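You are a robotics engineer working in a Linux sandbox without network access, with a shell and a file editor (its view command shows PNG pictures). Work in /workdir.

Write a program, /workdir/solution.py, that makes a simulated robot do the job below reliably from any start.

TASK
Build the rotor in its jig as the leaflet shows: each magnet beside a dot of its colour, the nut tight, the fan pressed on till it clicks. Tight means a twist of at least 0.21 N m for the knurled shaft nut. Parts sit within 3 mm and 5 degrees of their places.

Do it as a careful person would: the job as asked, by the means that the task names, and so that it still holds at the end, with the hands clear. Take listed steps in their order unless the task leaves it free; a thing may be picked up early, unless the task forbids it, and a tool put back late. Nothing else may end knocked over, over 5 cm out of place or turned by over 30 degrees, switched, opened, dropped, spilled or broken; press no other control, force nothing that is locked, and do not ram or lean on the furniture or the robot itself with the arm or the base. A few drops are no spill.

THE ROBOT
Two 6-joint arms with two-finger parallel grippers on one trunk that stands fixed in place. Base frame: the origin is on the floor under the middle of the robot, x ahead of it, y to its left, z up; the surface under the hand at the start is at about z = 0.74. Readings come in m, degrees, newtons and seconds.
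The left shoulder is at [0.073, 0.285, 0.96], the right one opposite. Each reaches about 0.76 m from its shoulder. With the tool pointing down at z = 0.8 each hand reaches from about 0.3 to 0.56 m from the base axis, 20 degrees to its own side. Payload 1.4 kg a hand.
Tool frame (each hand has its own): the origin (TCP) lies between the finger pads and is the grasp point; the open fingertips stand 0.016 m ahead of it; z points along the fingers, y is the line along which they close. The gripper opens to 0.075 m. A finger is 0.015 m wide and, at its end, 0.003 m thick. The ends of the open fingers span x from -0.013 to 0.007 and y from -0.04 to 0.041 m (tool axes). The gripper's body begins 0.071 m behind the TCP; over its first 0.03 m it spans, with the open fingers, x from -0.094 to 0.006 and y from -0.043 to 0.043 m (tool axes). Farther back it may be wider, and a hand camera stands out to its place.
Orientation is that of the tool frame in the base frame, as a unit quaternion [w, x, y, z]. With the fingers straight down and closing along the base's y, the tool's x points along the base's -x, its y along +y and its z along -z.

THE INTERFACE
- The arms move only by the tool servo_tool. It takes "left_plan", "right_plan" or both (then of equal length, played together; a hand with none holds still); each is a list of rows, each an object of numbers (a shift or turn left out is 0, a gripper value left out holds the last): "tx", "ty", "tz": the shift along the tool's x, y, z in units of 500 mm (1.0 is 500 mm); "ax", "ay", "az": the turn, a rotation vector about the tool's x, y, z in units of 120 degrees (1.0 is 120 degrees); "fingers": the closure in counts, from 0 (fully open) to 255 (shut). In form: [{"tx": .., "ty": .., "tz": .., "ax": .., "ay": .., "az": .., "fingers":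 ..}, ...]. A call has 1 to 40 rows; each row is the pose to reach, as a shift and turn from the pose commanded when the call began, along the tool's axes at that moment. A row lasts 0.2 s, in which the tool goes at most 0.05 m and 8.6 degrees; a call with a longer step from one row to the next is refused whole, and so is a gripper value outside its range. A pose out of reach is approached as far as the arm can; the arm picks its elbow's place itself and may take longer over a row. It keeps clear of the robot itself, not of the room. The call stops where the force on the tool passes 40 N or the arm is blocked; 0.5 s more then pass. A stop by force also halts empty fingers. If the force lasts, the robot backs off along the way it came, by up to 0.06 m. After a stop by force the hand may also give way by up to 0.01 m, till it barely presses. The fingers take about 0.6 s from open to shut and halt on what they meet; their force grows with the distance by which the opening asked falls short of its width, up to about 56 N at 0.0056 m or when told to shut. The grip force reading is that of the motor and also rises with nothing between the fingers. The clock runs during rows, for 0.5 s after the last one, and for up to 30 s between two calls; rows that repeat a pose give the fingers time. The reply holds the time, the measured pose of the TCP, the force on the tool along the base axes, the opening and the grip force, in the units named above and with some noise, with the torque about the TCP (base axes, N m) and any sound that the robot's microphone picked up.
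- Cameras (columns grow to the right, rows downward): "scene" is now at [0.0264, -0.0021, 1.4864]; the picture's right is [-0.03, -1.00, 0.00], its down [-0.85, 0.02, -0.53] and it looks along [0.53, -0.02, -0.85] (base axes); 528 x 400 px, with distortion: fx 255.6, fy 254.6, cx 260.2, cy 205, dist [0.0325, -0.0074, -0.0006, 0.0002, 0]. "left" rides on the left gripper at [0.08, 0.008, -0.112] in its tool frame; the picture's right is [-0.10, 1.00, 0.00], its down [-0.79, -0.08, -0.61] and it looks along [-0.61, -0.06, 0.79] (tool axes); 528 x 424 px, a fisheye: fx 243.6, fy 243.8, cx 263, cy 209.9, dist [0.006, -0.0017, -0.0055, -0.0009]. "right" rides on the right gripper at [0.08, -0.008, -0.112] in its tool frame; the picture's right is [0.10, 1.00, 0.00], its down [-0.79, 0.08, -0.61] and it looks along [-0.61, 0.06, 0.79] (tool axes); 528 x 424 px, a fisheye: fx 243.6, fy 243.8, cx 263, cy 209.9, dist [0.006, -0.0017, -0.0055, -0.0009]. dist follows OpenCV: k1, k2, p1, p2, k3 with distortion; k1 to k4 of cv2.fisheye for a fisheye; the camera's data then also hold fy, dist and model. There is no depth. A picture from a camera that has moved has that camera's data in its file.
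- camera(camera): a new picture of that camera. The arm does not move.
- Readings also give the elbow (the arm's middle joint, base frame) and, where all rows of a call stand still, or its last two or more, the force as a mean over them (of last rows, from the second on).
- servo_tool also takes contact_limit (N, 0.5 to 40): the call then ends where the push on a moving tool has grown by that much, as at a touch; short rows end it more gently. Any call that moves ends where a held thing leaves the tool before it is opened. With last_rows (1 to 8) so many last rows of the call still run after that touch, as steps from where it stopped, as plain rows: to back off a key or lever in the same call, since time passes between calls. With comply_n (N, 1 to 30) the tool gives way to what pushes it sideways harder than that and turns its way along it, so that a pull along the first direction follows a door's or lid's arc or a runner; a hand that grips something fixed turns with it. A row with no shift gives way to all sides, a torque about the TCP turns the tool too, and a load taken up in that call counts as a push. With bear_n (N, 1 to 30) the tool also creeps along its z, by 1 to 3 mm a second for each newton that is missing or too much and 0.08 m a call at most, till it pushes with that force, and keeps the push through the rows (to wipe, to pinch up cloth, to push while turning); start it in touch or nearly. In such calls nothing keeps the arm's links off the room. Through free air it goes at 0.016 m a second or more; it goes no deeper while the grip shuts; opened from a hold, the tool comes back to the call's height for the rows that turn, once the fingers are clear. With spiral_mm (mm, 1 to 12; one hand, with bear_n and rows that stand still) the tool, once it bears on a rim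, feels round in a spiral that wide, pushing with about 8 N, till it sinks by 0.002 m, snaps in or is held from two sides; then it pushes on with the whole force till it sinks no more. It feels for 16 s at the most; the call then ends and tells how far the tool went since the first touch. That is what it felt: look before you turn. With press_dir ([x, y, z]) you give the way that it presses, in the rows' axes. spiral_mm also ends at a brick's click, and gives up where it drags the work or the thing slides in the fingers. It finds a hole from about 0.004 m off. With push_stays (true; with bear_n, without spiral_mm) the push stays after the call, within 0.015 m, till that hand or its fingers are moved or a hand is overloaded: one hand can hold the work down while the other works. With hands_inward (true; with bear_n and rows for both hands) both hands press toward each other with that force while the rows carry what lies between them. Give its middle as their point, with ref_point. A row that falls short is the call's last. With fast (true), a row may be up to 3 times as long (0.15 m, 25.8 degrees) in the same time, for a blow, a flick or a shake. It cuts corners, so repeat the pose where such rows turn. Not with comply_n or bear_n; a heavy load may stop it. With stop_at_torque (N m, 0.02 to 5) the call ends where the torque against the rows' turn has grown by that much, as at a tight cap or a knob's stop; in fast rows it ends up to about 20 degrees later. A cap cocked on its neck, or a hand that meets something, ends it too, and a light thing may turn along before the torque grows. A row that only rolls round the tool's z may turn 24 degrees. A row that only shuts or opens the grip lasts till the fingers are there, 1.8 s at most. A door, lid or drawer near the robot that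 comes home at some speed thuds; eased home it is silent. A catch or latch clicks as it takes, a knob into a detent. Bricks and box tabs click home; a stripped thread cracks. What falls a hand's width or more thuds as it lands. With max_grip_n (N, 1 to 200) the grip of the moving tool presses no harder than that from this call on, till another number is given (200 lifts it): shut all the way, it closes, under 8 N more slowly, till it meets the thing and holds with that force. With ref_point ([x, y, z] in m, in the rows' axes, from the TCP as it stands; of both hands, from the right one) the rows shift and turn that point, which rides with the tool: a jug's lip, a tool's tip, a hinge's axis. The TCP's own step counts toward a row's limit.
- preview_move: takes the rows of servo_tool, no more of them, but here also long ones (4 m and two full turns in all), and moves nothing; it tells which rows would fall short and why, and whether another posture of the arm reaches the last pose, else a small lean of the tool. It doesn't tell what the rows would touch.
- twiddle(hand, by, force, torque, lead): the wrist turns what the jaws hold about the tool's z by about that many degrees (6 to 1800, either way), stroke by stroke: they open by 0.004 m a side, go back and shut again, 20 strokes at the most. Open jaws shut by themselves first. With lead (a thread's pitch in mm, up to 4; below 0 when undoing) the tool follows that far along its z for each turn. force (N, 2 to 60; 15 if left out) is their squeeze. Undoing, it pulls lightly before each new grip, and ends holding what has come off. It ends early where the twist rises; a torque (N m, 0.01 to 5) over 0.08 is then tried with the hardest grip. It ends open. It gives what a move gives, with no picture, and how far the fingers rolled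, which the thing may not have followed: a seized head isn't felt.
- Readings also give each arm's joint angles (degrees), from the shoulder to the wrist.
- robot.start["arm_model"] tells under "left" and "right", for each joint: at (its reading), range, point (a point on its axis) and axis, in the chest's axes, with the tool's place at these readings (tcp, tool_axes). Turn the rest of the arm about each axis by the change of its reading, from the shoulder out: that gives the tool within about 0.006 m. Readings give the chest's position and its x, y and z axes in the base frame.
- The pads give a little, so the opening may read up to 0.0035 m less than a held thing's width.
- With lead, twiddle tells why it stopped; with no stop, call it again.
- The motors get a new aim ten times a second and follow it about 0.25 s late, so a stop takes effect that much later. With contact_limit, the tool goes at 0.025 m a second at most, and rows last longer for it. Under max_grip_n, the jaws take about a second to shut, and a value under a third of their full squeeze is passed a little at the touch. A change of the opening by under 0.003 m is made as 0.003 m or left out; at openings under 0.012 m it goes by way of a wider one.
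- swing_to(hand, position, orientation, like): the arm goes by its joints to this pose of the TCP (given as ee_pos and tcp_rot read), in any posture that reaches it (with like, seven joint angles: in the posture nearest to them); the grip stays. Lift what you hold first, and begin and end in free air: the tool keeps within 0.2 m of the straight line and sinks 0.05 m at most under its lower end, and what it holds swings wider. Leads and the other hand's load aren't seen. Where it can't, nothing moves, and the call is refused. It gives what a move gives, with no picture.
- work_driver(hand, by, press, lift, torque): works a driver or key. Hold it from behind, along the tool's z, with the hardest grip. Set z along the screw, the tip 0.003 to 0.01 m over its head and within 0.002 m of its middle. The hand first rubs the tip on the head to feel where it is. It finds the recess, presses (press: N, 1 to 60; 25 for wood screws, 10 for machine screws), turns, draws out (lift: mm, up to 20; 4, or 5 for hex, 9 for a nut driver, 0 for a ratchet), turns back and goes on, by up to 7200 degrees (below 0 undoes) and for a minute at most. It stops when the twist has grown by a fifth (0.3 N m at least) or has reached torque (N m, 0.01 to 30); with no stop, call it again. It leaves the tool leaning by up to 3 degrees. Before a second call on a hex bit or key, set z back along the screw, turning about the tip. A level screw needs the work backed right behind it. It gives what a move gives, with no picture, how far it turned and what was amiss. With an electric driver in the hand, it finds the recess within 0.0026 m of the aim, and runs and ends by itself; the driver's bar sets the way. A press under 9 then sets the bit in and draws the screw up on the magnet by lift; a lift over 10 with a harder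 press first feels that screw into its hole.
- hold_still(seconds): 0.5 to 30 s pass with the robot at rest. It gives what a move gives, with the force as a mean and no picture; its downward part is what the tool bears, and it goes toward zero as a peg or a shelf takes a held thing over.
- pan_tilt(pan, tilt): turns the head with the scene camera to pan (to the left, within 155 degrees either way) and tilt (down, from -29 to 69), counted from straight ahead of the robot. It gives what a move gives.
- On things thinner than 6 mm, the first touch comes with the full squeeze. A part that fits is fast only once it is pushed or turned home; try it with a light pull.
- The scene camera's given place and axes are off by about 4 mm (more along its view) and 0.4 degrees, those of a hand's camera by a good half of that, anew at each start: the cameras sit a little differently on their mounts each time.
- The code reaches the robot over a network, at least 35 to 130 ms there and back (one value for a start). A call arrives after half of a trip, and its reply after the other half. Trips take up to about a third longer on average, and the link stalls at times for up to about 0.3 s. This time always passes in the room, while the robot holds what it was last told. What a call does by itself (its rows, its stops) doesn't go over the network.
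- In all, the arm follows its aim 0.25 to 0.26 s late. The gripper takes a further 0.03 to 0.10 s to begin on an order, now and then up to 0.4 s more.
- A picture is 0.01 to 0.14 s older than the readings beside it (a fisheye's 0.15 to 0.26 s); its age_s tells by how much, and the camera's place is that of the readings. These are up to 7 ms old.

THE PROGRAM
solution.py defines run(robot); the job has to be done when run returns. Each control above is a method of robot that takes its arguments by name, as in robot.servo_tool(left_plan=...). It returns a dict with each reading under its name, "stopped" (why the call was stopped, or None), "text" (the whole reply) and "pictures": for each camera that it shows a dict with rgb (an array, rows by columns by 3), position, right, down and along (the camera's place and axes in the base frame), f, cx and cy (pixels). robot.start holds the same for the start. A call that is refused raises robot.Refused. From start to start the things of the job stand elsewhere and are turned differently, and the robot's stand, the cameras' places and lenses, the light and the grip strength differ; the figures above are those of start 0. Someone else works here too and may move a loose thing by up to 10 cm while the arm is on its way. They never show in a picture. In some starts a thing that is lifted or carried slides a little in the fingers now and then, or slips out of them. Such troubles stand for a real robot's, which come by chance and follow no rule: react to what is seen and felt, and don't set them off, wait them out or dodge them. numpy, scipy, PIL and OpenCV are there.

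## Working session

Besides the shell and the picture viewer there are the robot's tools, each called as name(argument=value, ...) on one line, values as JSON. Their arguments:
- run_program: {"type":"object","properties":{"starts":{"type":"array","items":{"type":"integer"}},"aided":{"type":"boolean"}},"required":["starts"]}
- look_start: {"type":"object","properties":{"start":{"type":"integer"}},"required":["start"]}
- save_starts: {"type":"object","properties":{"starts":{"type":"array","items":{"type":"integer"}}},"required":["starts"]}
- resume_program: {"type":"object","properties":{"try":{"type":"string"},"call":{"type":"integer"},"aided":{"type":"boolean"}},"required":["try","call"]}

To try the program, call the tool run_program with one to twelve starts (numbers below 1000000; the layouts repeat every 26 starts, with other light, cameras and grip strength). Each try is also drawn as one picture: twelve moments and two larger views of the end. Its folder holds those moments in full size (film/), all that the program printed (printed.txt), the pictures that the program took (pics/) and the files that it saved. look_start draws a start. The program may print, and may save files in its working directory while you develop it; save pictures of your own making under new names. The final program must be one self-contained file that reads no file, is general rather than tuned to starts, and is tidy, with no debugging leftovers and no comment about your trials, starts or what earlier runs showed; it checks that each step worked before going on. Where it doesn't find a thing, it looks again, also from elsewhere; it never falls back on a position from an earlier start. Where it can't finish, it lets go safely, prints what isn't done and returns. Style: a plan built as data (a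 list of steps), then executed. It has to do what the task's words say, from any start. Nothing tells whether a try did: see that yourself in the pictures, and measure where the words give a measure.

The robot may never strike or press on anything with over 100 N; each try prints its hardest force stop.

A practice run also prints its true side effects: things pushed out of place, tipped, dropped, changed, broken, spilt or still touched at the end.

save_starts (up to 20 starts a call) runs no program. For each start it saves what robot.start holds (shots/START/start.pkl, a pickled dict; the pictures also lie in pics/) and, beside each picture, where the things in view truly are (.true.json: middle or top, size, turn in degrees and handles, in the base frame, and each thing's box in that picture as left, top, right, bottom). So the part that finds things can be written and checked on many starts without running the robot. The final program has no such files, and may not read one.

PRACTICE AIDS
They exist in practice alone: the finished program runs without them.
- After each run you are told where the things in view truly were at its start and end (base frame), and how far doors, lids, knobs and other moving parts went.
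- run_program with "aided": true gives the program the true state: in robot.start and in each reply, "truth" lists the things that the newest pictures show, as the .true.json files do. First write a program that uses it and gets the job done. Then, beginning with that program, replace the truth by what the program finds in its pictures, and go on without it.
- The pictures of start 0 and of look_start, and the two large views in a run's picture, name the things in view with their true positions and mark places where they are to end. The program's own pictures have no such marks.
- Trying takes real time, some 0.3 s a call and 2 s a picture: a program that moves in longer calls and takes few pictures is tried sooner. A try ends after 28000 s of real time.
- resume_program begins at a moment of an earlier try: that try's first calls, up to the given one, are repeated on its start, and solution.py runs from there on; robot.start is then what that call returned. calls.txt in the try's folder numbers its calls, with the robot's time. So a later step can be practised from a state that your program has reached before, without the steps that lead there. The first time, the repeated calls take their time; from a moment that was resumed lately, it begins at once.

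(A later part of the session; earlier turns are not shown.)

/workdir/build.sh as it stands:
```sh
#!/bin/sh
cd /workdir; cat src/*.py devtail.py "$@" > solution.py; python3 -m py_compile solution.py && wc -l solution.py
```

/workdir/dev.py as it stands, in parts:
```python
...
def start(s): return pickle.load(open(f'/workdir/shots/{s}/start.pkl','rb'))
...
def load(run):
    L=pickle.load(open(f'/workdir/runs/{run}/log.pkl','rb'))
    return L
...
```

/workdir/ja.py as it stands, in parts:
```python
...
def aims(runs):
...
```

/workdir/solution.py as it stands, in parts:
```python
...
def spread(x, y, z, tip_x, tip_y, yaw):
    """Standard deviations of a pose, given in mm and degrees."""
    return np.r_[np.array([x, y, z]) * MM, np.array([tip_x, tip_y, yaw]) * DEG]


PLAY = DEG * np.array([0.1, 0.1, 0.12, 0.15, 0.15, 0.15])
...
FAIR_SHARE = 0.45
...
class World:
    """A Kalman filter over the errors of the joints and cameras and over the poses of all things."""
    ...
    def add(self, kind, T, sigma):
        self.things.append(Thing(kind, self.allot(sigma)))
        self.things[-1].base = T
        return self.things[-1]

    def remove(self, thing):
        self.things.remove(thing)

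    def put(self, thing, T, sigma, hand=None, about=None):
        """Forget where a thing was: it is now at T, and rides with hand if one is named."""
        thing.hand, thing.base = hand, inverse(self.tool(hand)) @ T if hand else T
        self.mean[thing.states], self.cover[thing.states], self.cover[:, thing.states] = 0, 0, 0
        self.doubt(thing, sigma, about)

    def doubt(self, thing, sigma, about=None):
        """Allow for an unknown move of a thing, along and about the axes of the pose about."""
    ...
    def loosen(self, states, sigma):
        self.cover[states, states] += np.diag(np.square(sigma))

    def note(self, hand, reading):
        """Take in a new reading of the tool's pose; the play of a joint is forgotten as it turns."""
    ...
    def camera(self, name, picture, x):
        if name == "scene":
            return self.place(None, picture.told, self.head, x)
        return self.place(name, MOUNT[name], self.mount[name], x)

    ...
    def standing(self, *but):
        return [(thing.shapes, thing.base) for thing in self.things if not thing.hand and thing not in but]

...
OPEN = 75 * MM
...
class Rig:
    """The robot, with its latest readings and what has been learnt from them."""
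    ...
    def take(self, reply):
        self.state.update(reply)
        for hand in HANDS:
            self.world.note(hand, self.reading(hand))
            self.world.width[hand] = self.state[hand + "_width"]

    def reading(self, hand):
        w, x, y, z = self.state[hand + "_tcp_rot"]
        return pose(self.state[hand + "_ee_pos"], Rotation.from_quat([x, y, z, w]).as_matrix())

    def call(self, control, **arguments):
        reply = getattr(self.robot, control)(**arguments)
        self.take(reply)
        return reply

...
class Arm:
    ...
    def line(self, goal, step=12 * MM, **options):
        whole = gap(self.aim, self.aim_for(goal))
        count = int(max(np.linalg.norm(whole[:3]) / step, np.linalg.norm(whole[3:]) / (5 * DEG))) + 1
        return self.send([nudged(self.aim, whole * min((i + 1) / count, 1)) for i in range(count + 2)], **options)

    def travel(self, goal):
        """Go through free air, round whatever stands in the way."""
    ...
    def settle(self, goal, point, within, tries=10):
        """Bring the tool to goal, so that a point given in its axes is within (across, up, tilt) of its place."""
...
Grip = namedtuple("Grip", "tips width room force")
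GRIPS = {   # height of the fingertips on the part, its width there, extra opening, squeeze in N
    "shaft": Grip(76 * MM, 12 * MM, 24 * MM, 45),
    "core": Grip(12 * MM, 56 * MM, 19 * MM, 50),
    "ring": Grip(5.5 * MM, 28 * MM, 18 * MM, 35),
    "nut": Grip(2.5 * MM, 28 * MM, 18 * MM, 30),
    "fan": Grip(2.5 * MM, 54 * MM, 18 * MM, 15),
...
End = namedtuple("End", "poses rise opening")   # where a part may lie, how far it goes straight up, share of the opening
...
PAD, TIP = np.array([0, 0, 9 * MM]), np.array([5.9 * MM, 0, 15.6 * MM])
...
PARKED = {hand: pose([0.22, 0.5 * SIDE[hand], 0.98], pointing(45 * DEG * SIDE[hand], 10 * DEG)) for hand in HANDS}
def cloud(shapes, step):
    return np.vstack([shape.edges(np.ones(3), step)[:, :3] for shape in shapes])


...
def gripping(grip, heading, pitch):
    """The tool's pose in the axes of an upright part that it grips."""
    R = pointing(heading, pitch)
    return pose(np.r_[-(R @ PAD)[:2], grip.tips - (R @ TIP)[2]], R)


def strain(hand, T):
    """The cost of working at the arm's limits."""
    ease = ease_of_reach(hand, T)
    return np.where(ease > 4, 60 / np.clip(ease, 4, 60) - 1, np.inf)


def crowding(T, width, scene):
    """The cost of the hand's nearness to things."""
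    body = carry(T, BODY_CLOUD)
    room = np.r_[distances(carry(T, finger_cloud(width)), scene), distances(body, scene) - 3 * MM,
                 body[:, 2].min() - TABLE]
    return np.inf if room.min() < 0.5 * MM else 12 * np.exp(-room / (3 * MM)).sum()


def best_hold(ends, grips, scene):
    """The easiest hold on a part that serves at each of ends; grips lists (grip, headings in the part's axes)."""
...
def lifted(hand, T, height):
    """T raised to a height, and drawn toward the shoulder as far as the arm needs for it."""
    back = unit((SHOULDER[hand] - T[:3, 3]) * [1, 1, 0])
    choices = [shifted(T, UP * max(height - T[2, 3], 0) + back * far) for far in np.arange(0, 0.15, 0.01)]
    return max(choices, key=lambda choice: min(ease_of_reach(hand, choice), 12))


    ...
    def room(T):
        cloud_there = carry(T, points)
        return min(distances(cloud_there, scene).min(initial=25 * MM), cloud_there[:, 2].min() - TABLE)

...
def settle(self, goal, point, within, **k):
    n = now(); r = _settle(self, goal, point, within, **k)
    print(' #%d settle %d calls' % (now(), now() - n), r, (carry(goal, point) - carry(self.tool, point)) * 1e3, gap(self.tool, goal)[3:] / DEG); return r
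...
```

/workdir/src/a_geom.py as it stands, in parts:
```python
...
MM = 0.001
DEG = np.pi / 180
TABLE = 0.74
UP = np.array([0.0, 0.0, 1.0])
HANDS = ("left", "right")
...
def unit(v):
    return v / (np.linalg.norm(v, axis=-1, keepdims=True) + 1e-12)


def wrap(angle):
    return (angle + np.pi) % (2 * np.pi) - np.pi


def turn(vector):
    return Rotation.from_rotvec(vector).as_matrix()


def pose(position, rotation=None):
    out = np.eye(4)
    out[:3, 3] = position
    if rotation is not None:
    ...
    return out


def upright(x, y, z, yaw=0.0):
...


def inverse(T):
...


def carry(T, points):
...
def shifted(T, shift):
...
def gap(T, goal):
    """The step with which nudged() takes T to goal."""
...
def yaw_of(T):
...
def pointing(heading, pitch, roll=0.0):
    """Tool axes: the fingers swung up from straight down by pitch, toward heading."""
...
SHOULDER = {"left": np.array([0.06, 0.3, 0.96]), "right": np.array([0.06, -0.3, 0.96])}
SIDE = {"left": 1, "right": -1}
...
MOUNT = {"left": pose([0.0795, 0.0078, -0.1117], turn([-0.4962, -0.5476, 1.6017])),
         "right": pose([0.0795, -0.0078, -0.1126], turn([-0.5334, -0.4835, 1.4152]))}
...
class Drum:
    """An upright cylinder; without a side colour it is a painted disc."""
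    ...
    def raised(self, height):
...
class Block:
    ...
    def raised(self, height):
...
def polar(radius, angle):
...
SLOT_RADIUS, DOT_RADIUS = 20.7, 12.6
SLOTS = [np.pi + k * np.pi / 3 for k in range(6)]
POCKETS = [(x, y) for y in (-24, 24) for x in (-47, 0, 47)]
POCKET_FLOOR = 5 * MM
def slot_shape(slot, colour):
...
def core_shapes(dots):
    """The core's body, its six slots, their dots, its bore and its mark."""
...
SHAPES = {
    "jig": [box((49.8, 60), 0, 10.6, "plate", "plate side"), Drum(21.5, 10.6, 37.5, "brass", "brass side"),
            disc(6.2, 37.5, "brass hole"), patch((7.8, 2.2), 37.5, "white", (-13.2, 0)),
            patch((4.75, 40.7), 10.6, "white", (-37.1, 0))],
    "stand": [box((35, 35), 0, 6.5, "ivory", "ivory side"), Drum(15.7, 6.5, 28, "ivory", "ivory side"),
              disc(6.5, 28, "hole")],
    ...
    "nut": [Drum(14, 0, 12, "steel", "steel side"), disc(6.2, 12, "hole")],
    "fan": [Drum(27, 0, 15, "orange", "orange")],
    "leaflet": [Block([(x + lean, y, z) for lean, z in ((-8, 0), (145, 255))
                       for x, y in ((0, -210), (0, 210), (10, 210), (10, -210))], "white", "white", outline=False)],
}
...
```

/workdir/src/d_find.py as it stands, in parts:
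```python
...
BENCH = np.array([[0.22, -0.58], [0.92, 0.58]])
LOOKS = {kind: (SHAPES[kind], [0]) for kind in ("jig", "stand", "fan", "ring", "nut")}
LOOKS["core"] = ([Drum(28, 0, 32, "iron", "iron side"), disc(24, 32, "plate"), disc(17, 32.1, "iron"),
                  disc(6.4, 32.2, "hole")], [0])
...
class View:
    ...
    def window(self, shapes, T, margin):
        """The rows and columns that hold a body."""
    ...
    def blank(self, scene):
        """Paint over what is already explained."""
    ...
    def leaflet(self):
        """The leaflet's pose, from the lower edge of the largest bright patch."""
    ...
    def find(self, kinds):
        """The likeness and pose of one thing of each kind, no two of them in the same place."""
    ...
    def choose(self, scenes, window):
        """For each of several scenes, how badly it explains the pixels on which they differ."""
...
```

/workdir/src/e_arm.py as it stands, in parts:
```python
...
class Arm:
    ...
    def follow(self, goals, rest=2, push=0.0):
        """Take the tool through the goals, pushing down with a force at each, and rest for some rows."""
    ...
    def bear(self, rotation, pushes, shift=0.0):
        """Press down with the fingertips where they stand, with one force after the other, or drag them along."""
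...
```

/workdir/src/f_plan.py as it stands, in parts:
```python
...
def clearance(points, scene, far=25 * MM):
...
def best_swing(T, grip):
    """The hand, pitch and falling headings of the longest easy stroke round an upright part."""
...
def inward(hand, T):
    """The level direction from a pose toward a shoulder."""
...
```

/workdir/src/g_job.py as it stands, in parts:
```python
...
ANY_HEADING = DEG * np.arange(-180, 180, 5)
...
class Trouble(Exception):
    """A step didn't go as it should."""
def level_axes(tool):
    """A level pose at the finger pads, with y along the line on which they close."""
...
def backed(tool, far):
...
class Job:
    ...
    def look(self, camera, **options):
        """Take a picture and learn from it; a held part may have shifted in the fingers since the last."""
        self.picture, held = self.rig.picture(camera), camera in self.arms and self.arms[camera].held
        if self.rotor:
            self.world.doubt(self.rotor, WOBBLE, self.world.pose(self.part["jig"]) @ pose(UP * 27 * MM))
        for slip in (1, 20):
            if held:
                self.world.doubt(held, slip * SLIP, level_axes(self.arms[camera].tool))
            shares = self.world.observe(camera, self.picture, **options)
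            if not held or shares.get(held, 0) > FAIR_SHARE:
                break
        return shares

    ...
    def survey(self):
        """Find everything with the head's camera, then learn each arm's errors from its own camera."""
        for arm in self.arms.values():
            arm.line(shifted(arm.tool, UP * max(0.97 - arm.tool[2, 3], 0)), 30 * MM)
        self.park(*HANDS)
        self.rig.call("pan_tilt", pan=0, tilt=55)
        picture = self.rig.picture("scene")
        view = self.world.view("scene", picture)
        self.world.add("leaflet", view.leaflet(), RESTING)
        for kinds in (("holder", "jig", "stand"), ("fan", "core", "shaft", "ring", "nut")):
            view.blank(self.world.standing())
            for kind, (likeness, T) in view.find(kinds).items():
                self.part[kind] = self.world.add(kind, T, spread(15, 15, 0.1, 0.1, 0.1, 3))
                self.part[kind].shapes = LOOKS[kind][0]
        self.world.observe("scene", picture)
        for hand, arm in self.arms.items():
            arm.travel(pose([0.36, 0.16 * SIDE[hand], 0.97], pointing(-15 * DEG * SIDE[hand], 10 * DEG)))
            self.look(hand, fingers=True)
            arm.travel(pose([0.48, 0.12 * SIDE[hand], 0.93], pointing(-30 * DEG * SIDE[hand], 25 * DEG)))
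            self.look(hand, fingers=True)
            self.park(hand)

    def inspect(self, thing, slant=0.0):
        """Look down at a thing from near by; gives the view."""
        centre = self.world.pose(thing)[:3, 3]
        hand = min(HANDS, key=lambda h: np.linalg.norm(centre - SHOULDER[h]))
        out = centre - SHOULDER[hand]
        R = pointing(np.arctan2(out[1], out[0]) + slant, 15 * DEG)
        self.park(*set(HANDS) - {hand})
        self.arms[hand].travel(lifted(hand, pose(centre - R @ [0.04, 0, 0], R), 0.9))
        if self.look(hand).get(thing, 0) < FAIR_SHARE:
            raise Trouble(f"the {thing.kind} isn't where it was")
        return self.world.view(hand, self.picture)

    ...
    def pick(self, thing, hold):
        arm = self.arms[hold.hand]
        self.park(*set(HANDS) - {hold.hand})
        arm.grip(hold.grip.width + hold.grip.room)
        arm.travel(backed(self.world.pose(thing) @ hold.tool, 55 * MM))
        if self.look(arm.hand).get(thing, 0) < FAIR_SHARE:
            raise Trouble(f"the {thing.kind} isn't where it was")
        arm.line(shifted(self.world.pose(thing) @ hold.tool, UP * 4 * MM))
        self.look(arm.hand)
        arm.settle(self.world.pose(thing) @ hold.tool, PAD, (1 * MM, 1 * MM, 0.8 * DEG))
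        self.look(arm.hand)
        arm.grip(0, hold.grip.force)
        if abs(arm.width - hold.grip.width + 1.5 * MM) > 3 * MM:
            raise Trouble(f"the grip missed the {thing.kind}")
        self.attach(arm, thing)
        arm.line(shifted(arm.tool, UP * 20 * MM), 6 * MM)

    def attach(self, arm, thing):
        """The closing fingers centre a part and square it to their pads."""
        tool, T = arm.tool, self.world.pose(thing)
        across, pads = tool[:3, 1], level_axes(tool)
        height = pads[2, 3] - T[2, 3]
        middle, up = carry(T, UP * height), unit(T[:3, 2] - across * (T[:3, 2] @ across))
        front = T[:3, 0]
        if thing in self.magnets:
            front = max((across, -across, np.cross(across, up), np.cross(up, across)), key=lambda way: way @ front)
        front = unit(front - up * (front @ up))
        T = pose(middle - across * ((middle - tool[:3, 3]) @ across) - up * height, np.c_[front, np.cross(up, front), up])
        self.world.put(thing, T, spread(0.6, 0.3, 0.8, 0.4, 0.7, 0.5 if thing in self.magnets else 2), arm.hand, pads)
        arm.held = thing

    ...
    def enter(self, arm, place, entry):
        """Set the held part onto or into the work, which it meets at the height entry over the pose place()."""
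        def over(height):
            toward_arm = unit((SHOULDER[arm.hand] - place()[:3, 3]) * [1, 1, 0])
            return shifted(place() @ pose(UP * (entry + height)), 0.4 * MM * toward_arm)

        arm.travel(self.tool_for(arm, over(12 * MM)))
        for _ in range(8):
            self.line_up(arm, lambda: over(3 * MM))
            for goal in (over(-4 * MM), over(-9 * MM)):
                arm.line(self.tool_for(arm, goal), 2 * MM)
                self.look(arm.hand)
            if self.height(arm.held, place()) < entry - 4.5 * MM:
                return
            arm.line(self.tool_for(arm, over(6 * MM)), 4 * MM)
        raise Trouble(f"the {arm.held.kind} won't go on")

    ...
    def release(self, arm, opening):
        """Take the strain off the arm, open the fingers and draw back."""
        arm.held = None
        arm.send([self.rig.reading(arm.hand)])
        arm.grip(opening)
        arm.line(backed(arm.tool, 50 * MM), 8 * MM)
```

```bash
cd /workdir && python3 - <<'E'
def sub(f,a,b):
    s=open(f).read();assert s.count(a)==1,(f,a,s.count(a));open(f,'w').write(s.replace(a,b))
sub('src/a_geom.py','''    "fan": [Drum(27, 0, 15, "orange", "orange")],
''','''    "fan": [Drum(27, 0, 15, "orange", "orange")],
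    "rotor": [],
''')
sub('src/d_find.py','''LOOKS["core"] =''','''LOOKS.update({colour: (SHAPES[colour], DEG * np.arange(0, 180, 15)) for colour in ("red", "blue")})
LOOKS["core"] =''')
E
cat > src/g_bench.py <<'E'


# ---------------------------------------------------------------- looking at the bench

KEYED, MAGNETS = ("shaft", "core"), ("red", "blue")
FOUND = spread(15, 15, 0.1, 0.1, 0.1, 5)
RESTING = spread(1.5, 1.5, 0.1, 0.1, 0.1, 2)
WOBBLE = spread(0, 0, 0.03, 0.25, 0.25, 0.3)
SLIP = spread(0.1, 0.05, 0.1, 0.1, 0.25, 0.3)
ABOVE, ASIDE = (15 * DEG, 40 * MM, 160 * MM), (25 * DEG, -55 * MM, 140 * MM)   # the tool's pitch, lead and height
LOOKOUTS = {hand: [pose([x, y * SIDE[hand], z], pointing(heading * DEG * SIDE[hand], pitch * DEG))
                   for x, y, z, heading, pitch in ((0.36, 0.16, 0.97, -15, 10), (0.48, 0.12, 0.93, -30, 25),
                                                   (0.5, 0.33, 0.95, 0, 15))] for hand in HANDS}


class Bench:
    """Keeps track of where everything is."""

    def __init__(self, robot):
        self.rig = Rig(robot)
        self.world, self.arms = self.rig.world, self.rig.arms
        self.part, self.magnets, self.dots, self.rotor, self.picture = {}, [], [], None, None

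    def look(self, hand, slips=(1,), **options):
        """Take a picture and learn from it; a held part may have shifted in the fingers since the last."""
        self.picture, arm = self.rig.picture(hand), self.arms[hand]
        if self.rotor:
            self.world.doubt(self.rotor, WOBBLE, self.world.pose(self.part["jig"]) @ pose(UP * 27 * MM))
        for slip in slips:
            if arm.held:
                self.world.doubt(arm.held, slip * SLIP, level_axes(arm.tool))
            shares = self.world.observe(hand, self.picture, **options)
            if not arm.held or shares.get(arm.held, 0) > FAIR_SHARE:
                break
        return shares

    def sees(self, hand, thing):
        return self.look(hand).get(thing, 0) > FAIR_SHARE

    def parked(self, hand):
        return np.linalg.norm(gap(self.arms[hand].tool, PARKED[hand])[:3]) < 50 * MM

    def park(self, but=None):
        for hand in HANDS:
            if hand != but and not self.parked(hand):
                self.arms[hand].travel(PARKED[hand])

    def survey(self):
        """Find everything with the head's camera, then learn each arm's errors from its own camera."""
        for thing in list(self.world.things):
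            self.world.remove(thing)
        for arm in self.arms.values():
            arm.line(shifted(arm.tool, UP * max(0.97 - arm.tool[2, 3], 0)), 30 * MM)
        self.park()
        self.rig.call("pan_tilt", pan=0, tilt=55)
        picture = self.rig.picture("scene")
        view = self.world.view("scene", picture)
        self.world.add("leaflet", view.leaflet(), RESTING)
        for kinds in (("holder", "jig", "stand"), ("fan", "core", "shaft", "ring", "nut")):
            view.blank(self.world.standing())
            for kind, (_, T) in view.find(kinds).items():
                self.part[kind] = self.world.add(kind, upright(*BENCH[1], TABLE) if T is None else T, FOUND)
                self.part[kind].shapes = LOOKS[kind][0]
        self.world.observe("scene", picture)
        for hand, arm in self.arms.items():
            self.park(but=hand)
            for lookout in LOOKOUTS[hand][:2]:
                arm.travel(lookout)
                self.look(hand, fingers=True)

    def inspect(self, thing, stance=ABOVE, slant=0.0):
        """Look at a thing from near by; gives the view, if it is there."""
        pitch, lead, height = stance
        centre, options = self.world.pose(thing)[:3, 3], []
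        for hand in HANDS:
            out = centre - SHOULDER[hand]
            heading = np.arctan2(out[1], out[0]) + slant
            wish = pose([*centre[:2] + polar(lead, heading), TABLE + height], pointing(heading, pitch))
            goal = lifted(hand, wish, centre[2] + 120 * MM if lead > 0 else 0)
            cost = np.linalg.norm(gap(wish, goal)[:2]) + 0.1 * np.linalg.norm(out) + 0.025 * self.parked(hand)
            options.append((cost, hand, goal))
        _, hand, goal = min(options, key=lambda option: option[0])
        self.park(but=hand)
        if self.arms[hand].width < OPEN - 8 * MM:
            self.arms[hand].grip(OPEN)
        self.arms[hand].travel(goal)
        return self.world.view(hand, self.picture) if self.sees(hand, thing) else None

    def overviews(self):
        """Views of the bench from one place after another."""
        self.park()
        yield self.world.view("scene", self.rig.picture("scene"))
        for hand, arm in self.arms.items():
            for lookout in LOOKOUTS[hand]:
                self.park(but=hand)
                arm.travel(lookout)
                self.look(hand)
                yield self.world.view(hand, self.picture)

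    def locate(self, thing):
        """Look at a thing from near by, and seek it all over the bench if it has gone; gives the view."""
        thing.shapes = LOOKS[thing.kind][0]
        self.world.doubt(thing, RESTING)
        view, overviews = self.inspect(thing), self.overviews()
        while not view:
            overview = next(overviews, None)
            if not overview:
                raise Trouble(f"the {thing.kind} can't be found")
            overview.blank([body for body in self.world.scene() if body[0] is not thing.shapes])
            likeness, T = overview.find([thing.kind])[thing.kind]
            if likeness > 0.4:
                self.world.put(thing, T, FOUND)
                view = self.inspect(thing)
        if thing.kind in KEYED:
            self.read_mark(thing, view)
        return view

    def read_mark(self, thing, view):
        """Find how a shaft or core is turned, from its white mark, and the colours of the core's dots."""
        shapes = core_shapes(["purple"] * 6) if thing.kind == "core" else SHAPES["shaft"]
        yaws = DEG * np.arange(-180, 180, 4)
        for slant in (50 * DEG, -50 * DEG, None):
            at = self.world.pose(thing)[:3, 3]
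            misfit = view.choose([[(shapes, upright(*at, yaw))] for yaw in yaws], view.window(shapes, pose(at), 0))
            best = yaws[misfit.argmin()]
            rival = misfit[np.abs(wrap(yaws - best)) > 14 * DEG].min()
            if rival - misfit.min() > 0.1 * (np.median(misfit) - misfit.min()) + 1 or not slant:
                break
            view = self.inspect(thing, slant=slant) or view
        T = upright(*at, best)
        if thing.kind == "core":
            dots = carry(T, np.array([[*polar(DOT_RADIUS, angle), 32] for angle in SLOTS]) * MM)
            self.dots = ["red" if redness > 0 else "blue" for redness in view.redness(dots)]
            shapes = core_shapes(self.dots)
        thing.shapes = shapes
        self.world.put(thing, T, spread(0.7, 0.7, 0.2, 0.3, 0.3, 3))

    def read_magnets(self):
        """See which pockets of the holder still have a magnet, and of which colour."""
        holder = self.part["holder"]
        while self.magnets:
            self.world.remove(self.magnets.pop())
        view = self.locate(holder)
        holder.shapes = SHAPES["holder"]
        for x, y in POCKETS:
            T = self.world.pose(holder) @ upright(x * MM, y * MM, POCKET_FLOOR, np.pi / 2)
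            redness = np.median(view.redness(carry(T, np.outer([20, 24, 28], UP) * MM)))
            if abs(redness) > 0.55:
                kind = "red" if redness > 0 else "blue"
                self.magnets.append(self.world.add(kind, T, spread(0.7, 0.7, 0.1, 0.7, 0.7, 2)))
E
rm src/g_job.py
cat > src/h_hands.py <<'E'


# ---------------------------------------------------------------- moving parts about

# A part may go to any of several like frames on a carrier. Heights of its foot over the frame: where it meets
# the work, where it is let go and where it comes to rest. The fingers then open by a share of their room.
Place = namedtuple("Place", "carrier frames entry free rest opening")
ANY_YAW = [upright(0, 0, 0, yaw) for yaw in DEG * np.arange(-180, 180, 15)]
SEARCH = [(0, 0, 0), (0, 0, 0), (-1.3, 0, 0), (1.3, 0, 0), (0, 1.2, 4), (0, -1.2, -4), (-2.8, 0, 0), (2.8, 0, 0),
          (0, 0, 9), (0, 0, -9)]   # mm along and across the hand's heading, and degrees of twist
EASY_HOLD = 9


class Handler(Bench):
    """Picks parts up and puts them in places."""

    def at(self, place, height, frame=0):
        base = self.world.pose(place.carrier) if place.carrier else pose(UP * TABLE)
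        return base @ place.frames[frame] @ pose(UP * height)

    def end(self, place):
        poses = [self.at(place, place.free, frame) for frame in range(len(place.frames))]
        return End(poses, place.entry + 12 * MM - place.free, place.opening)

    def offset(self, thing, place):
        """A thing's pose, counted from a place."""
        return inverse(self.at(place, 0)) @ self.world.pose(thing)

    def rise(self, thing):
        """How far a part has to go straight up to come clear of everything."""
        points, scene = carry(self.world.pose(thing), cloud(thing.shapes, 3 * MM)), self.world.standing(thing)
        return next((up for up in MM * np.arange(20, 100, 5) if clearance(points + UP * up, scene) > 8 * MM), 100 * MM)

    def hold_for(self, thing, end):
        here = End([self.world.pose(thing)], self.rise(thing), 1)
        return best_hold([here, end], GRIPS[thing.kind], self.world.standing(thing))

    def stopovers(self, thing):
        """Places where a part can be set down, each with a cost: free spots on the bench, and the shaft's stand."""
        scene = self.world.standing(thing)
        grid = [np.array([x, y, TABLE]) for x in np.arange(0.33, 0.61, 0.03) for y in np.arange(-0.39, 0.4, 0.03)]
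        free = [spot for spot in grid if clearance(spot[None] + UP * 3 * MM, scene, 70 * MM) > 60 * MM]
        places = [(0, Place(self.part["stand"], ANY_YAW, 28 * MM, 12 * MM, 6 * MM, 1))] if thing.kind == "shaft" else []
        for y in (0, 0.14, -0.14, 0.28, -0.28):
            spot = min(free, key=lambda spot: np.hypot(spot[0] - 0.42, spot[1] - y)) - UP * TABLE
            places.append((20 * (thing.kind == "shaft"), Place(None, [shifted(T, spot) for T in ANY_YAW], 0, -MM, 0, 1)))
        return places

    def bring(self, thing, place):
        """Move a part to its place; where no one grip serves, set it down on the way or draw it nearer."""
        for _ in range(4):
            cost, hold, stop = self.best_way(thing, place)
            if cost == np.inf:
                self.drag(thing)
            else:
                arm = self.pick(thing, hold)
                self.set_down(arm, stop._replace(frames=[stop.frames[hold.picks[1]]]), hold.grip)
                if stop is place:
                    return
            self.locate(thing)
        raise Trouble(f"no grip on the {thing.kind} serves")

    def best_way(self, thing, place):
        """The cost, the first hold and the first stop of the easiest way of a part to its place."""
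        hold = self.hold_for(thing, self.end(place))
        ways = [(hold.cost, hold, place)]
        for cost, stop in self.stopovers(thing) if hold.cost > EASY_HOLD else []:
            for frames in [[frame] for frame in stop.frames] if thing.kind in KEYED + MAGNETS else [stop.frames]:
                there = stop._replace(frames=frames)
                first = self.hold_for(thing, self.end(there))
                if EASY_HOLD + cost + first.cost < min(way[0] for way in ways):
                    second = best_hold([self.end(there), self.end(place)], GRIPS[thing.kind], self.world.standing(thing))
                    ways.append((EASY_HOLD + cost + first.cost + min(second.cost, 60), first, there))
        return min(ways, key=lambda way: way[0])

    def approach(self, arm, thing, tool, width):
        """Bring the opened hand to a pose that is given in a thing's axes."""
        self.park(but=arm.hand)
        arm.grip(width)
        arm.travel(backed(self.world.pose(thing) @ tool, 55 * MM))
        for height in (4 * MM, 0, None):
            if not self.sees(arm.hand, thing):
                raise Trouble(f"the {thing.kind} isn't where it was")
            if height:
                arm.line(shifted(self.world.pose(thing) @ tool, UP * height))
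            elif height == 0:
                arm.settle(self.world.pose(thing) @ tool, PAD, (0.9 * MM, 0.9 * MM, 0.8 * DEG))

    def pick(self, thing, hold):
        arm = self.arms[hold.hand]
        self.approach(arm, thing, hold.tool, hold.grip.width + hold.grip.room)
        arm.grip(0, hold.grip.force)
        if abs(arm.width - hold.grip.width + 1.2 * MM) > 2.5 * MM:
            raise Trouble(f"the grip missed the {thing.kind}")
        self.attach(arm, thing)
        self.lift(arm)
        return arm

    def attach(self, arm, thing):
        """The closing fingers centre a part and square it to their pads."""
        tool, T = arm.tool, self.world.pose(thing)
        across, pads = tool[:3, 1], level_axes(tool)
        height = pads[2, 3] - T[2, 3]
        middle, up = carry(T, UP * height), unit(T[:3, 2] - across * (T[:3, 2] @ across))
        front = T[:3, 0]
        if thing.kind in MAGNETS:
            front = max((across, -across, np.cross(across, up), np.cross(up, across)), key=lambda way: way @ front)
        front = unit(front - up * (front @ up))
        T = pose(middle - across * ((middle - tool[:3, 3]) @ across) - up * height, np.c_[front, np.cross(up, front), up])
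        self.world.put(thing, T, spread(0.6, 0.3, 0.8, 0.4, 0.7, 0.5 if thing.kind in MAGNETS else 2), arm.hand, pads)
        arm.held, arm.held_width = thing, arm.width

    def lift(self, arm):
        arm.line(shifted(arm.tool, UP * self.rise(arm.held)), 6 * MM)

    def tool_for(self, arm, place, height, dodge=(0, 0, 0)):
        """The tool's pose with the held part at a height over a place, but shifted and twisted by dodge."""
        part = self.at(place, height) @ upright(0, 0, 0, dodge[2] * DEG)
        tool = part @ inverse(arm.held.base)
        return shifted(tool, level_axes(tool)[:3, :2] @ dodge[:2] * MM)

    def set_down(self, arm, place, grip):
        arm.travel(self.tool_for(arm, place, place.entry + 12 * MM))
        self.lower(arm, place, self.enter(arm, place))
        self.release(arm, grip.width + place.opening * grip.room)

    def line_up(self, arm, place, dodge):
        """Look and correct till the held part hangs just over its place."""
        for _ in range(5):
            self.look(arm.hand, slips=(1, 15, 45))
            before = arm.tool
            arm.settle(self.tool_for(arm, place, place.entry + 3 * MM, dodge), arm.held.base[:3, 3],
                       (0.7 * MM, 1.3 * MM, 1.2 * DEG))
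            if np.linalg.norm(gap(before, arm.tool)[:3]) < 2 * MM:
                break

    def feel(self, arm, place, height, dodge):
        """Move the held part toward a height, though it may be in touch, and see where it has got to."""
        arm.line(self.tool_for(arm, place, height, dodge), 2.5 * MM)
        self.world.loosen(self.world.play[arm.hand], PLAY)
        self.look(arm.hand, slips=(2,))
        return self.offset(arm.held, place)[:3, 3]

    def enter(self, arm, place):
        """Peck at the work till the held part goes on or in; gives the twist with which it did."""
        for dodge in SEARCH:
            self.line_up(arm, place, dodge)
            if place.entry == place.rest:
                return 0
            x, y, z = self.feel(arm, place, place.entry - 4 * MM, dodge)
            if z < place.entry - 1.5 * MM or np.hypot(x, y) < 2 * MM + np.hypot(*dodge[:2]) * MM:
                if self.feel(arm, place, place.entry - 9 * MM, dodge)[2] < place.entry - 4.5 * MM:
                    return dodge[2]
            arm.line(self.tool_for(arm, place, place.entry + 6 * MM), 4 * MM)
        raise Trouble(f"the {arm.held.kind} won't go on")

    def lower(self, arm, place, twist):
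        """Let the held part down, twisting it where it binds."""
        height = self.offset(arm.held, place)[2, 3]
        while height > place.free + 2 * MM:
            for more in (0, 2, -2) if arm.held.kind in MAGNETS else (0, 4, -4, 9, -9, 15, -15):
                now = self.feel(arm, place, max(height - 10 * MM, place.free - 2 * MM), (0, 0, twist + more))[2]
                if now < max(height - 3 * MM, place.free + 2 * MM):
                    height, twist = now, twist + more
                    break
            else:
                return

    def release(self, arm, opening):
        """Take the strain off the arm, open the fingers and draw back."""
        thing = arm.held
        arm.line(arm.tool)
        arm.held = None
        self.world.put(thing, self.world.pose(thing), spread(1, 1, 4, 1, 1, 2))
        arm.grip(opening)
        arm.line(backed(arm.tool, 50 * MM), 8 * MM)

    def touch(self, thing, point, width):
        """Bring the fingertips, width apart, just over a point in a thing's axes; gives the arm."""
        end = End([self.world.pose(thing) @ pose(point)], 5 * MM, 0)
        hold = best_hold([end], [Grip(1.5 * MM, width, 0, 0, ANY_HEADING)], self.world.standing(thing))
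        if not hold.hand:
            raise Trouble(f"the {thing.kind} is out of reach")
        self.approach(self.arms[hold.hand], thing, pose(point) @ hold.tool, width)
        return self.arms[hold.hand]

    def press(self, thing, point, width, pushes):
        """Press on a thing with the fingertips, ever harder, till it snaps or the pushes are through."""
        arm = self.touch(thing, point, width)
        rotation, last = arm.tool[:3, :3], 0
        for push in pushes:
            arm.bear(rotation, np.linspace(last, push, 4))
            last = push
            if self.rig.snapped:
                break
        arm.bear(rotation, np.linspace(last, 0, 4))
        arm.line(backed(arm.tool, 50 * MM), 6 * MM)

    def drag(self, thing):
        """Slide a part that is too far away to grip toward the arm, with the fingertips on its top."""
        T, top = self.world.pose(thing), max((s for s in thing.shapes if not s.paint), key=lambda s: s.middle[2])
        hand = min(HANDS, key=lambda hand: np.linalg.norm(T[:3, 3] - SHOULDER[hand]))
        points, scene = carry(T, cloud(thing.shapes, 4 * MM)), self.world.standing(thing)
        way = max((turn(UP * angle * DEG) @ inward(hand, T) * 60 * MM for angle in (0, 20, -20, 40, -40)),
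                  key=lambda way: min(clearance(points + way * share, scene, 15 * MM) for share in (0.5, 1)))
        arm = self.touch(thing, 0.65 * top.radius * unit(way) @ T[:3, :3] + UP * top.high, 0)
        rotation = arm.tool[:3, :3]
        arm.bear(rotation, np.linspace(0, 8, 4))
        arm.bear(rotation, np.full(12, 8), way)
        arm.line(shifted(arm.tool, UP * 30 * MM), 6 * MM)
        self.world.put(thing, shifted(T, way), FOUND)

    def let_go(self):
        """After a mishap: set down what is held, and draw the hands back."""
        for hand, arm in self.arms.items():
            if arm.held:
                self.lift(arm)
                tool, scene = inverse(arm.held.base), self.world.standing()
                grip = Grip(0, arm.width, min(16 * MM, OPEN - arm.width), 0, ())

                def effort(option):
                    T = self.at(option[1], option[1].free) @ tool
                    return option[0] + strain(hand, T) + crowding(T, grip.width + grip.room, scene)

                places = [(cost, place._replace(frames=[frame]))
                          for cost, place in self.stopovers(arm.held) for frame in place.frames]
                self.set_down(arm, min(places, key=effort)[1], grip)
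            elif not self.parked(hand):
                arm.grip(min(arm.width + 12 * MM, OPEN))
                arm.line(lifted(hand, backed(arm.tool, 20 * MM), min(arm.tool[2, 3] + 50 * MM, 0.95)), 8 * MM)
E
cat > src/i_job.py <<'E'


# ---------------------------------------------------------------- the job

SEATS = {   # mm over the bench at which a part's foot meets the work, is let go and comes to rest
    "shaft": (37.5, 22, 17), "core": (129.5, 60, 55), "magnet": (87, 72, 55), "ring": (129.5, 90, 87),
    "nut": (129.5, 112, 107), "fan": (129.5, 120, 115),
}
NUT_HOME, FAN_HOME = 100 * MM, 112 * MM
TIGHT = 0.21


class Job(Handler):
    """Each step of the job, and the check that goes with it."""

    twist = 0.0

    def place_of(self, kind):
        frames = [np.eye(4)] if kind in KEYED else ANY_YAW
        return Place(self.rotor or self.part["jig"], frames, *np.array(SEATS[kind]) * MM, 1)

    def join(self, thing, height):
        """From now on count a part as one with the rotor."""
        T = self.world.pose(thing) @ pose(-UP * height)
        self.world.remove(thing)
        self.rotor = self.rotor or self.world.add("rotor", T, RESTING)
        self.rotor.shapes = self.rotor.shapes + [shape.raised(height) for shape in thing.shapes]
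        if thing.kind in KEYED:
            self.world.put(self.rotor, pose([*T[:2, 3], TABLE], T[:3, :3]), spread(0.7, 0.7, 0.3, 0.7, 0.7, 1.5))

    def rests_at(self, kind, height, within):
        """Look from the side whether a part sits on the work at a height."""
        thing, place = self.part[kind], self.place_of(kind)
        before = self.world.pose(thing)
        self.world.put(thing, self.at(place, height), spread(0.7, 0.7, 2.5, 0.7, 0.7, 3))
        if not self.inspect(thing, ASIDE):
            self.world.put(thing, before, spread(2, 2, 4, 1, 1, 3))
            return False
        return self.offset(thing, place)[2, 3] < height + within

    def surveyed(self):
        return bool(self.inspect(self.part["jig"]))

    def mount(self, kind):
        self.rig.snapped = False
        self.locate(self.part[kind])
        self.bring(self.part[kind], self.place_of(kind))

    def mounted(self, kind):
        rest = self.place_of(kind).rest
        there = self.rests_at(kind, rest, 2.5 * MM)
        if there and kind not in ("nut", "fan"):
            self.join(self.part[kind], rest)
        return there

    def slot_place(self, slot):
        frames = [upright(*polar(SLOT_RADIUS * MM, SLOTS[slot]), 0, SLOTS[slot] + flip) for flip in (0, np.pi)]
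        return Place(self.rotor, frames, *np.array(SEATS["magnet"]) * MM, 0.5)

    def insert(self, slot):
        """Put a magnet of the colour of the slot's dot into it: the handiest in the holder, else a stray one."""
        place, colour = self.slot_place(slot), self.dots[slot]
        self.read_magnets()
        if all(magnet.kind != colour for magnet in self.magnets):
            self.magnets.append(self.world.add(colour, upright(0.42, 0, TABLE), FOUND))
            self.locate(self.magnets[-1])
        magnet = min((magnet for magnet in self.magnets if magnet.kind == colour),
                     key=lambda magnet: self.hold_for(magnet, self.end(place)).cost)
        self.bring(magnet, place)
        self.magnets.remove(magnet)
        self.world.remove(magnet)

    def stands_out(self, slot):
        """How far the magnet stands out of a slot; None if there is none."""
        place, colour = self.slot_place(slot), self.dots[slot]
        view = self.inspect(self.rotor, (20 * DEG, -25 * MM, 150 * MM))
        if not view:
            raise Trouble("the rotor can't be seen")
        flush = ([slot_shape(slot, colour).raised(place.rest)], self.world.pose(self.rotor))
        heights, scene = MM * np.array([0, 3, 6, 10, 14, 18, 23, 28]), self.world.scene()
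        scenes = [scene + [flush, (SHAPES[colour], self.at(place, place.rest + height))] for height in heights]
        misfit = view.choose([scene] + scenes, view.window(SHAPES[colour], self.at(place, place.entry - 2 * MM), 2))
        return [None, *heights][misfit.argmin()]

    def inserted(self, slot):
        """Look whether the slot is filled, and push down a magnet that has stuck."""
        place = self.slot_place(slot)
        for _ in range(4):
            height = self.stands_out(slot)
            if not height:
                break
            self.press(self.rotor, place.frames[0][:3, 3] + UP * (place.entry + height), 0, (4, 4, 6, 8))
        if height == 0:
            self.rotor.shapes = self.rotor.shapes + [slot_shape(slot, self.dots[slot]).raised(place.rest)]
        return height == 0

    def stroke(self, arm, goals, parts):
        """Swing the hand through goals; gives the torque about the vertical after each part of the way."""
        torques = []
        for part in np.array_split(goals, parts):
            arm.follow(part)
            torques.append(self.rig.state[arm.hand + "_torque"][2])
        return np.array(torques)

    def tighten(self):
        """Run the nut down stroke by stroke, till the hardest grip slips on it."""
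        nut, grip, place = self.part["nut"], GRIPS["nut"][0]._replace(tips=4.7 * MM), self.place_of("nut")
        hand, pitch, headings = best_swing(self.world.pose(nut), grip)
        arm, tools = self.arms[hand], np.array([gripping(grip, heading, pitch) for heading in headings])

        def arc():
            return pose(self.world.pose(nut)[:3, 3]) @ tools

        self.approach(arm, nut, inverse(self.world.pose(nut)) @ arc()[0], grip.width + grip.room)
        idle, twists = self.stroke(arm, arc()[1:], 4), []
        for _ in range(40):
            arm.follow(arc()[::-1])
            self.world.doubt(nut, spread(0.3, 0.3, 0.7, 0.3, 0.3, 0))
            self.look(hand)
            arm.settle(arc()[0], PAD, (1.3 * MM, 1.1 * MM, 2 * DEG), tries=4)
            arm.grip(0)
            if abs(arm.width - grip.width + 1.2 * MM) > 2.5 * MM:
                raise Trouble("the grip missed the nut")
            parts = 4 if twists or self.offset(nut, place)[2, 3] < NUT_HOME + 0.5 * MM else 1
            twist = np.mean(self.stroke(arm, arc()[1:], parts) - idle[-parts:])
            arm.grip(grip.width + grip.room)
            twists = twists + [twist] if twist > 0.6 * TIGHT else []
            if sum(twist > TIGHT for twist in twists[1:]) >= 2 or len(twists) > 6:
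                break
        self.twist = max(twists[1:], default=0.0)
        arm.line(backed(arm.tool, 50 * MM), 8 * MM)

    def tightened(self):
        done = self.rests_at("nut", NUT_HOME, 2 * MM) and self.twist >= TIGHT
        if done:
            self.join(self.part["nut"], NUT_HOME)
        return done

    def press_fan(self):
        self.press(self.part["fan"], UP * 15 * MM, 16 * MM, (6, 12, 18, 24, 30, 33))

    def fan_pressed(self):
        return self.rests_at("fan", FAN_HOME, 2.5 * MM) and self.rig.snapped

    def hands_clear(self):
        return all(self.parked(hand) for hand in HANDS)

    def attempt(self, step):
        """Do a step till its check passes, and put things right after each mishap."""
        for _ in range(TRIES):
            for action in (step.do, step.check):
                try:
                    if action(self, *step.arguments) and action is step.check:
                        return True
                except Trouble as trouble:
                    print(f"{step.text}: {trouble}")
                    self.recover()
        return False

    def recover(self):
        for _ in range(3):
            try:
                return self.let_go()
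            except Trouble as trouble:
                print(f"letting go: {trouble}")


TRIES = 5
Step = namedtuple("Step", "text do check arguments", defaults=[()])
PLAN = [
    Step("find the jig and the parts", Job.survey, Job.surveyed),
    Step("set the shaft into the jig", Job.mount, Job.mounted, ("shaft",)),
    Step("slide the core onto the shaft", Job.mount, Job.mounted, ("core",)),
    *(Step(f"put a magnet into slot {slot + 1}", Job.insert, Job.inserted, (slot,)) for slot in range(6)),
    Step("lay the end ring on", Job.mount, Job.mounted, ("ring",)),
    Step("set the nut on", Job.mount, Job.mounted, ("nut",)),
    Step("screw the nut tight", Job.tighten, Job.tightened),
    Step("set the fan on", Job.mount, Job.mounted, ("fan",)),
    Step("press the fan home", Job.press_fan, Job.fan_pressed),
    Step("take the hands clear", Job.park, Job.hands_clear),
]


def run(robot):
    job = Job(robot)
    for number, step in enumerate(PLAN):
        if not job.attempt(step):
            job.attempt(PLAN[-1])
            print("Not done:", "; ".join(step.text for step in PLAN[number:-1]))
            return
    print(f"The rotor is built: the nut took {job.twist:.2f} N m and the fan clicked.")
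E
cat > devtail.py <<'E'


# ======== development harness (not part of the final program)
import pickle, traceback, os, sys, types, io
np.set_printoptions(linewidth=200, precision=2, suppress=True)
def mmdeg(v): return np.asarray(v) * [1e3, 1e3, 1e3, 1 / DEG, 1 / DEG, 1 / DEG]
LOG = []; OUT = []; RESUME = None; STOP = 99
_print = print
def say(*a):
    s = ' '.join(str(x) for x in a); OUT.append(s)
def print(*a):
    say('!!', *a); _print('#%d' % now(), *a)
class Spy:
    def __init__(self, robot): self._r = robot; self.start = robot.start; self.Refused = robot.Refused; self.n = 0
    def __getattr__(self, name):
        def f(**k):
            r = getattr(self._r, name)(**k); self.n += 1
            e = {a: b for a, b in r.items() if a != 'pictures'}
            if r.get('pictures'):
                e['pictures'] = {c: {**p, 'rgb': cv2.imencode('.png', p['rgb'], [cv2.IMWRITE_PNG_COMPRESSION, 1])[1]} for c, p in r['pictures'].items()}
            LOG.append(('call', self.n, name, k, e))
            if name != 'camera':
                extra = [l for l in r['text'].split('\n') if not l.startswith(('time:', 'left_', 'right_', 'chest', 'head pan', 'left joints allow', 'right joints allow', 'truth'))]
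                h = 'left' if 'left_plan' in k else 'right'
                if r['stopped'] or extra or 'max_grip_n' in k or np.linalg.norm(r[h + '_force']) > 15:
                    say(' #%d' % self.n, name, h[0], k.get('max_grip_n', ''), 'F', r[h + '_force'], 'M', r[h + '_torque'], 'w %.1f' % (r[h + '_width'] * 1e3), 'g', r[h + '_gripper_force'], [x[:200] for x in extra])
            return r
        return f
def dump():
    pickle.dump(LOG, open('log.pkl', 'wb')); open('trace.txt', 'w').write('\n'.join(OUT) + '\n')
JOB = [None]
def now(): return JOB[0].rig.robot.n if JOB[0] else 0
def desc(T):
    return '(%.1f %.1f %.1f) tilt %.1f,%.1f yaw %.1f' % (*(T[:3, 3] - [0, 0, TABLE]) * 1e3, T[0, 2] / DEG, T[1, 2] / DEG, yaw_of(T) / DEG)
def wrapm(cls, name, post, pre=None):
    f = getattr(cls, name)
    def g(self, *a, **k):
        n = now()
        if pre: pre(self, *a, **k)
        r = f(self, *a, **k)
        if post: post(self, r, n, *a, **k)
        return r
    setattr(cls, name, g)
_obs = World.observe
def observe(self, name, picture, **k):
    before = pickle.dumps(self); t = time.process_time()
    r = _obs(self, name, picture, **k)
    LOG.append(('obs', now(), name, k, before, pickle.dumps(self)))
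    old = pickle.loads(before)
    if name != 'scene': old.note(name, picture.told @ inverse(MOUNT[name]))
    say(' #%d look %s' % (now(), name[0]), mmdeg(gap(old.tool(name), self.tool(name)))[:3].round(1) if name != 'scene' else '',
          ' '.join(f'{k.kind[:2]}{int(v*100)}' for k, v in r.items()),
          *['held %s %s' % (t.kind, mmdeg(gap(old.pose(o), old.tool(t.hand) @ t.base)).round(1)) for t, o in zip(self.things, old.things) if t.hand])
    return r
World.observe = observe
NAMES = {'shaft': 'collared', 'core': 'core', 'ring': 'ring', 'nut': 'nut', 'fan': 'fan', 'red': 'red m', 'blue': 'blue m', 'holder': 'magnet holder', 'stand': 'shaft holder'}
def truth(thing):
    job = JOB[0]; p = job.world.pose(thing)[:3, 3]
    T = [t for t in job.rig.state.get('truth') or [] if NAMES.get(thing.kind, '?') in t['name']]
    if not T: return ''
    t = min(T, key=lambda t: np.linalg.norm(np.array(t['centre']) - p))
    return 'TRUE (%d %d %d) tilt %d yaw %d' % (t['centre'][0] * 1e3, t['centre'][1] * 1e3, round((t['foot_top_z'][0] - TABLE) * 1e3), t['tilt'], t['yaw'] + 90)
def hdesc(h, T=None): return '%s cost %.1f w%d pitch %.0f' % (h.hand, h.cost, h.grip.width * 1e3, np.arccos(-h.tool[2, 2]) / DEG) if h.hand else 'none'
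wrapm(Arm, 'settle', lambda s, r, n, goal, point, within, **k: say(' #%d settle %d' % (now(), now() - n), ((carry(goal, point) - carry(s.tool, point)) * 1e3).round(1), 'bias', mmdeg(s.bias)[:3].round(1)))
wrapm(Arm, 'send', lambda s, r, n, aims, width=None, **k: LOG.append(('aim', now(), s.hand, aims[-1], s.rig.reading(s.hand), s.held and s.held.kind, len(aims))))
wrapm(Arm, 'bear', lambda s, r, n, rot, pushes, *a: say(' #%d bear' % now(), pushes[-1], 'F', s.rig.state[s.hand + '_force'], 'tip', ((carry(s.tool, TIP) - UP * TABLE) * 1e3).round(1)))
wrapm(Bench, 'locate', lambda s, r, n, t: say('located', t.kind, desc(s.world.pose(t)), truth(t), s.dots if t.kind == 'core' else ''))
wrapm(Bench, 'read_magnets', lambda s, r, n: say('magnets', [m.kind for m in s.magnets]))
wrapm(Handler, 'best_way', lambda s, r, n, t, p: say('way', t.kind, '%.1f' % r[0], hdesc(r[1]), 'direct' if r[2] is p else 'via ' + desc(s.at(r[2], 0))))
wrapm(Handler, 'attach', lambda s, r, n, arm, t: say('attached', t.kind, desc(s.world.pose(t)), truth(t)))
wrapm(Handler, 'feel', lambda s, r, n, arm, p, h, d: say('   feel %.1f' % (h * 1e3), d, '->', (r * 1e3).round(1), 'F', s.rig.state[arm.hand + '_force'], truth(arm.held)))
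wrapm(Job, 'rests_at', lambda s, r, n, kind, h, w: say('rests', kind, r, desc(shifted(s.offset(s.part[kind], s.place_of(kind)), UP * TABLE)), truth(s.part[kind])))
wrapm(Job, 'stands_out', lambda s, r, n, slot: say('stands out', slot, r))
wrapm(Job, 'stroke', lambda s, r, n, arm, g, parts: say('   stroke', r, 'nut z %.1f' % (s.offset(s.part['nut'], s.place_of('nut'))[2, 3] * 1e3), truth(s.part['nut'])))
def mark(job, tag=''):
    robot = job.rig.robot; job.rig.robot = None; pic = job.picture; job.picture = None; pics = job.rig.state.pop('pictures', None)
    LOG.append(('mark', robot.n, tag, pickle.dumps(job))); job.rig.robot = robot; job.picture = pic
wrapm(Bench, 'look', lambda s, r, n, *a, **k: mark(s, now()))
CLASSES = ('Job', 'Rig', 'World', 'Arm', 'Thing', 'Drum', 'Block', 'Hold', 'Grip', 'End', 'Place')
_m = types.ModuleType('sol'); _m.__dict__.update(globals()); sys.modules['sol'] = _m
for _c in CLASSES: globals()[_c].__module__ = 'sol'
def begin(robot, run=None, tag=None):
    sys.modules['sol'] = _m
    robot = Spy(robot); LOG.append(('start', {k: v for k, v in robot.start.items() if k != 'pictures'}))
    if run:
        e = [e for e in pickle.load(open(f'/workdir/runs/{run}/log.pkl', 'rb')) if e[0] == 'mark' and e[2] == tag][-1]
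        job = pickle.loads(e[3]); job.rig.robot = robot; robot.n = e[1]; job.rig.take(robot.start)
    else: job = Job(robot)
    JOB[0] = job
    return job
def steps(job, first=0, last=99):
    for number, step in list(enumerate(PLAN))[first:last]:
        mark(job, 'step%d' % number); say('==== step', number, step.text, 'call', now(), 't', job.rig.state['time'], 'real', time.strftime('%H:%M:%S'))
        if not job.attempt(step):
            job.attempt(PLAN[-1]); print('NOT DONE', step.text); return
    print('done, twist %.2f' % job.twist, 't', job.rig.state['time'])
def run(robot):
    try:
        job = begin(robot, *(RESUME[:2] if RESUME else ()))
        steps(job, RESUME[2] if RESUME else 0, STOP)
    except Exception: print(traceback.format_exc())
    dump()
E
./build.sh && python3 -m pyflakes solution.py 2>/dev/null | head
```

```text
1758 solution.py
```

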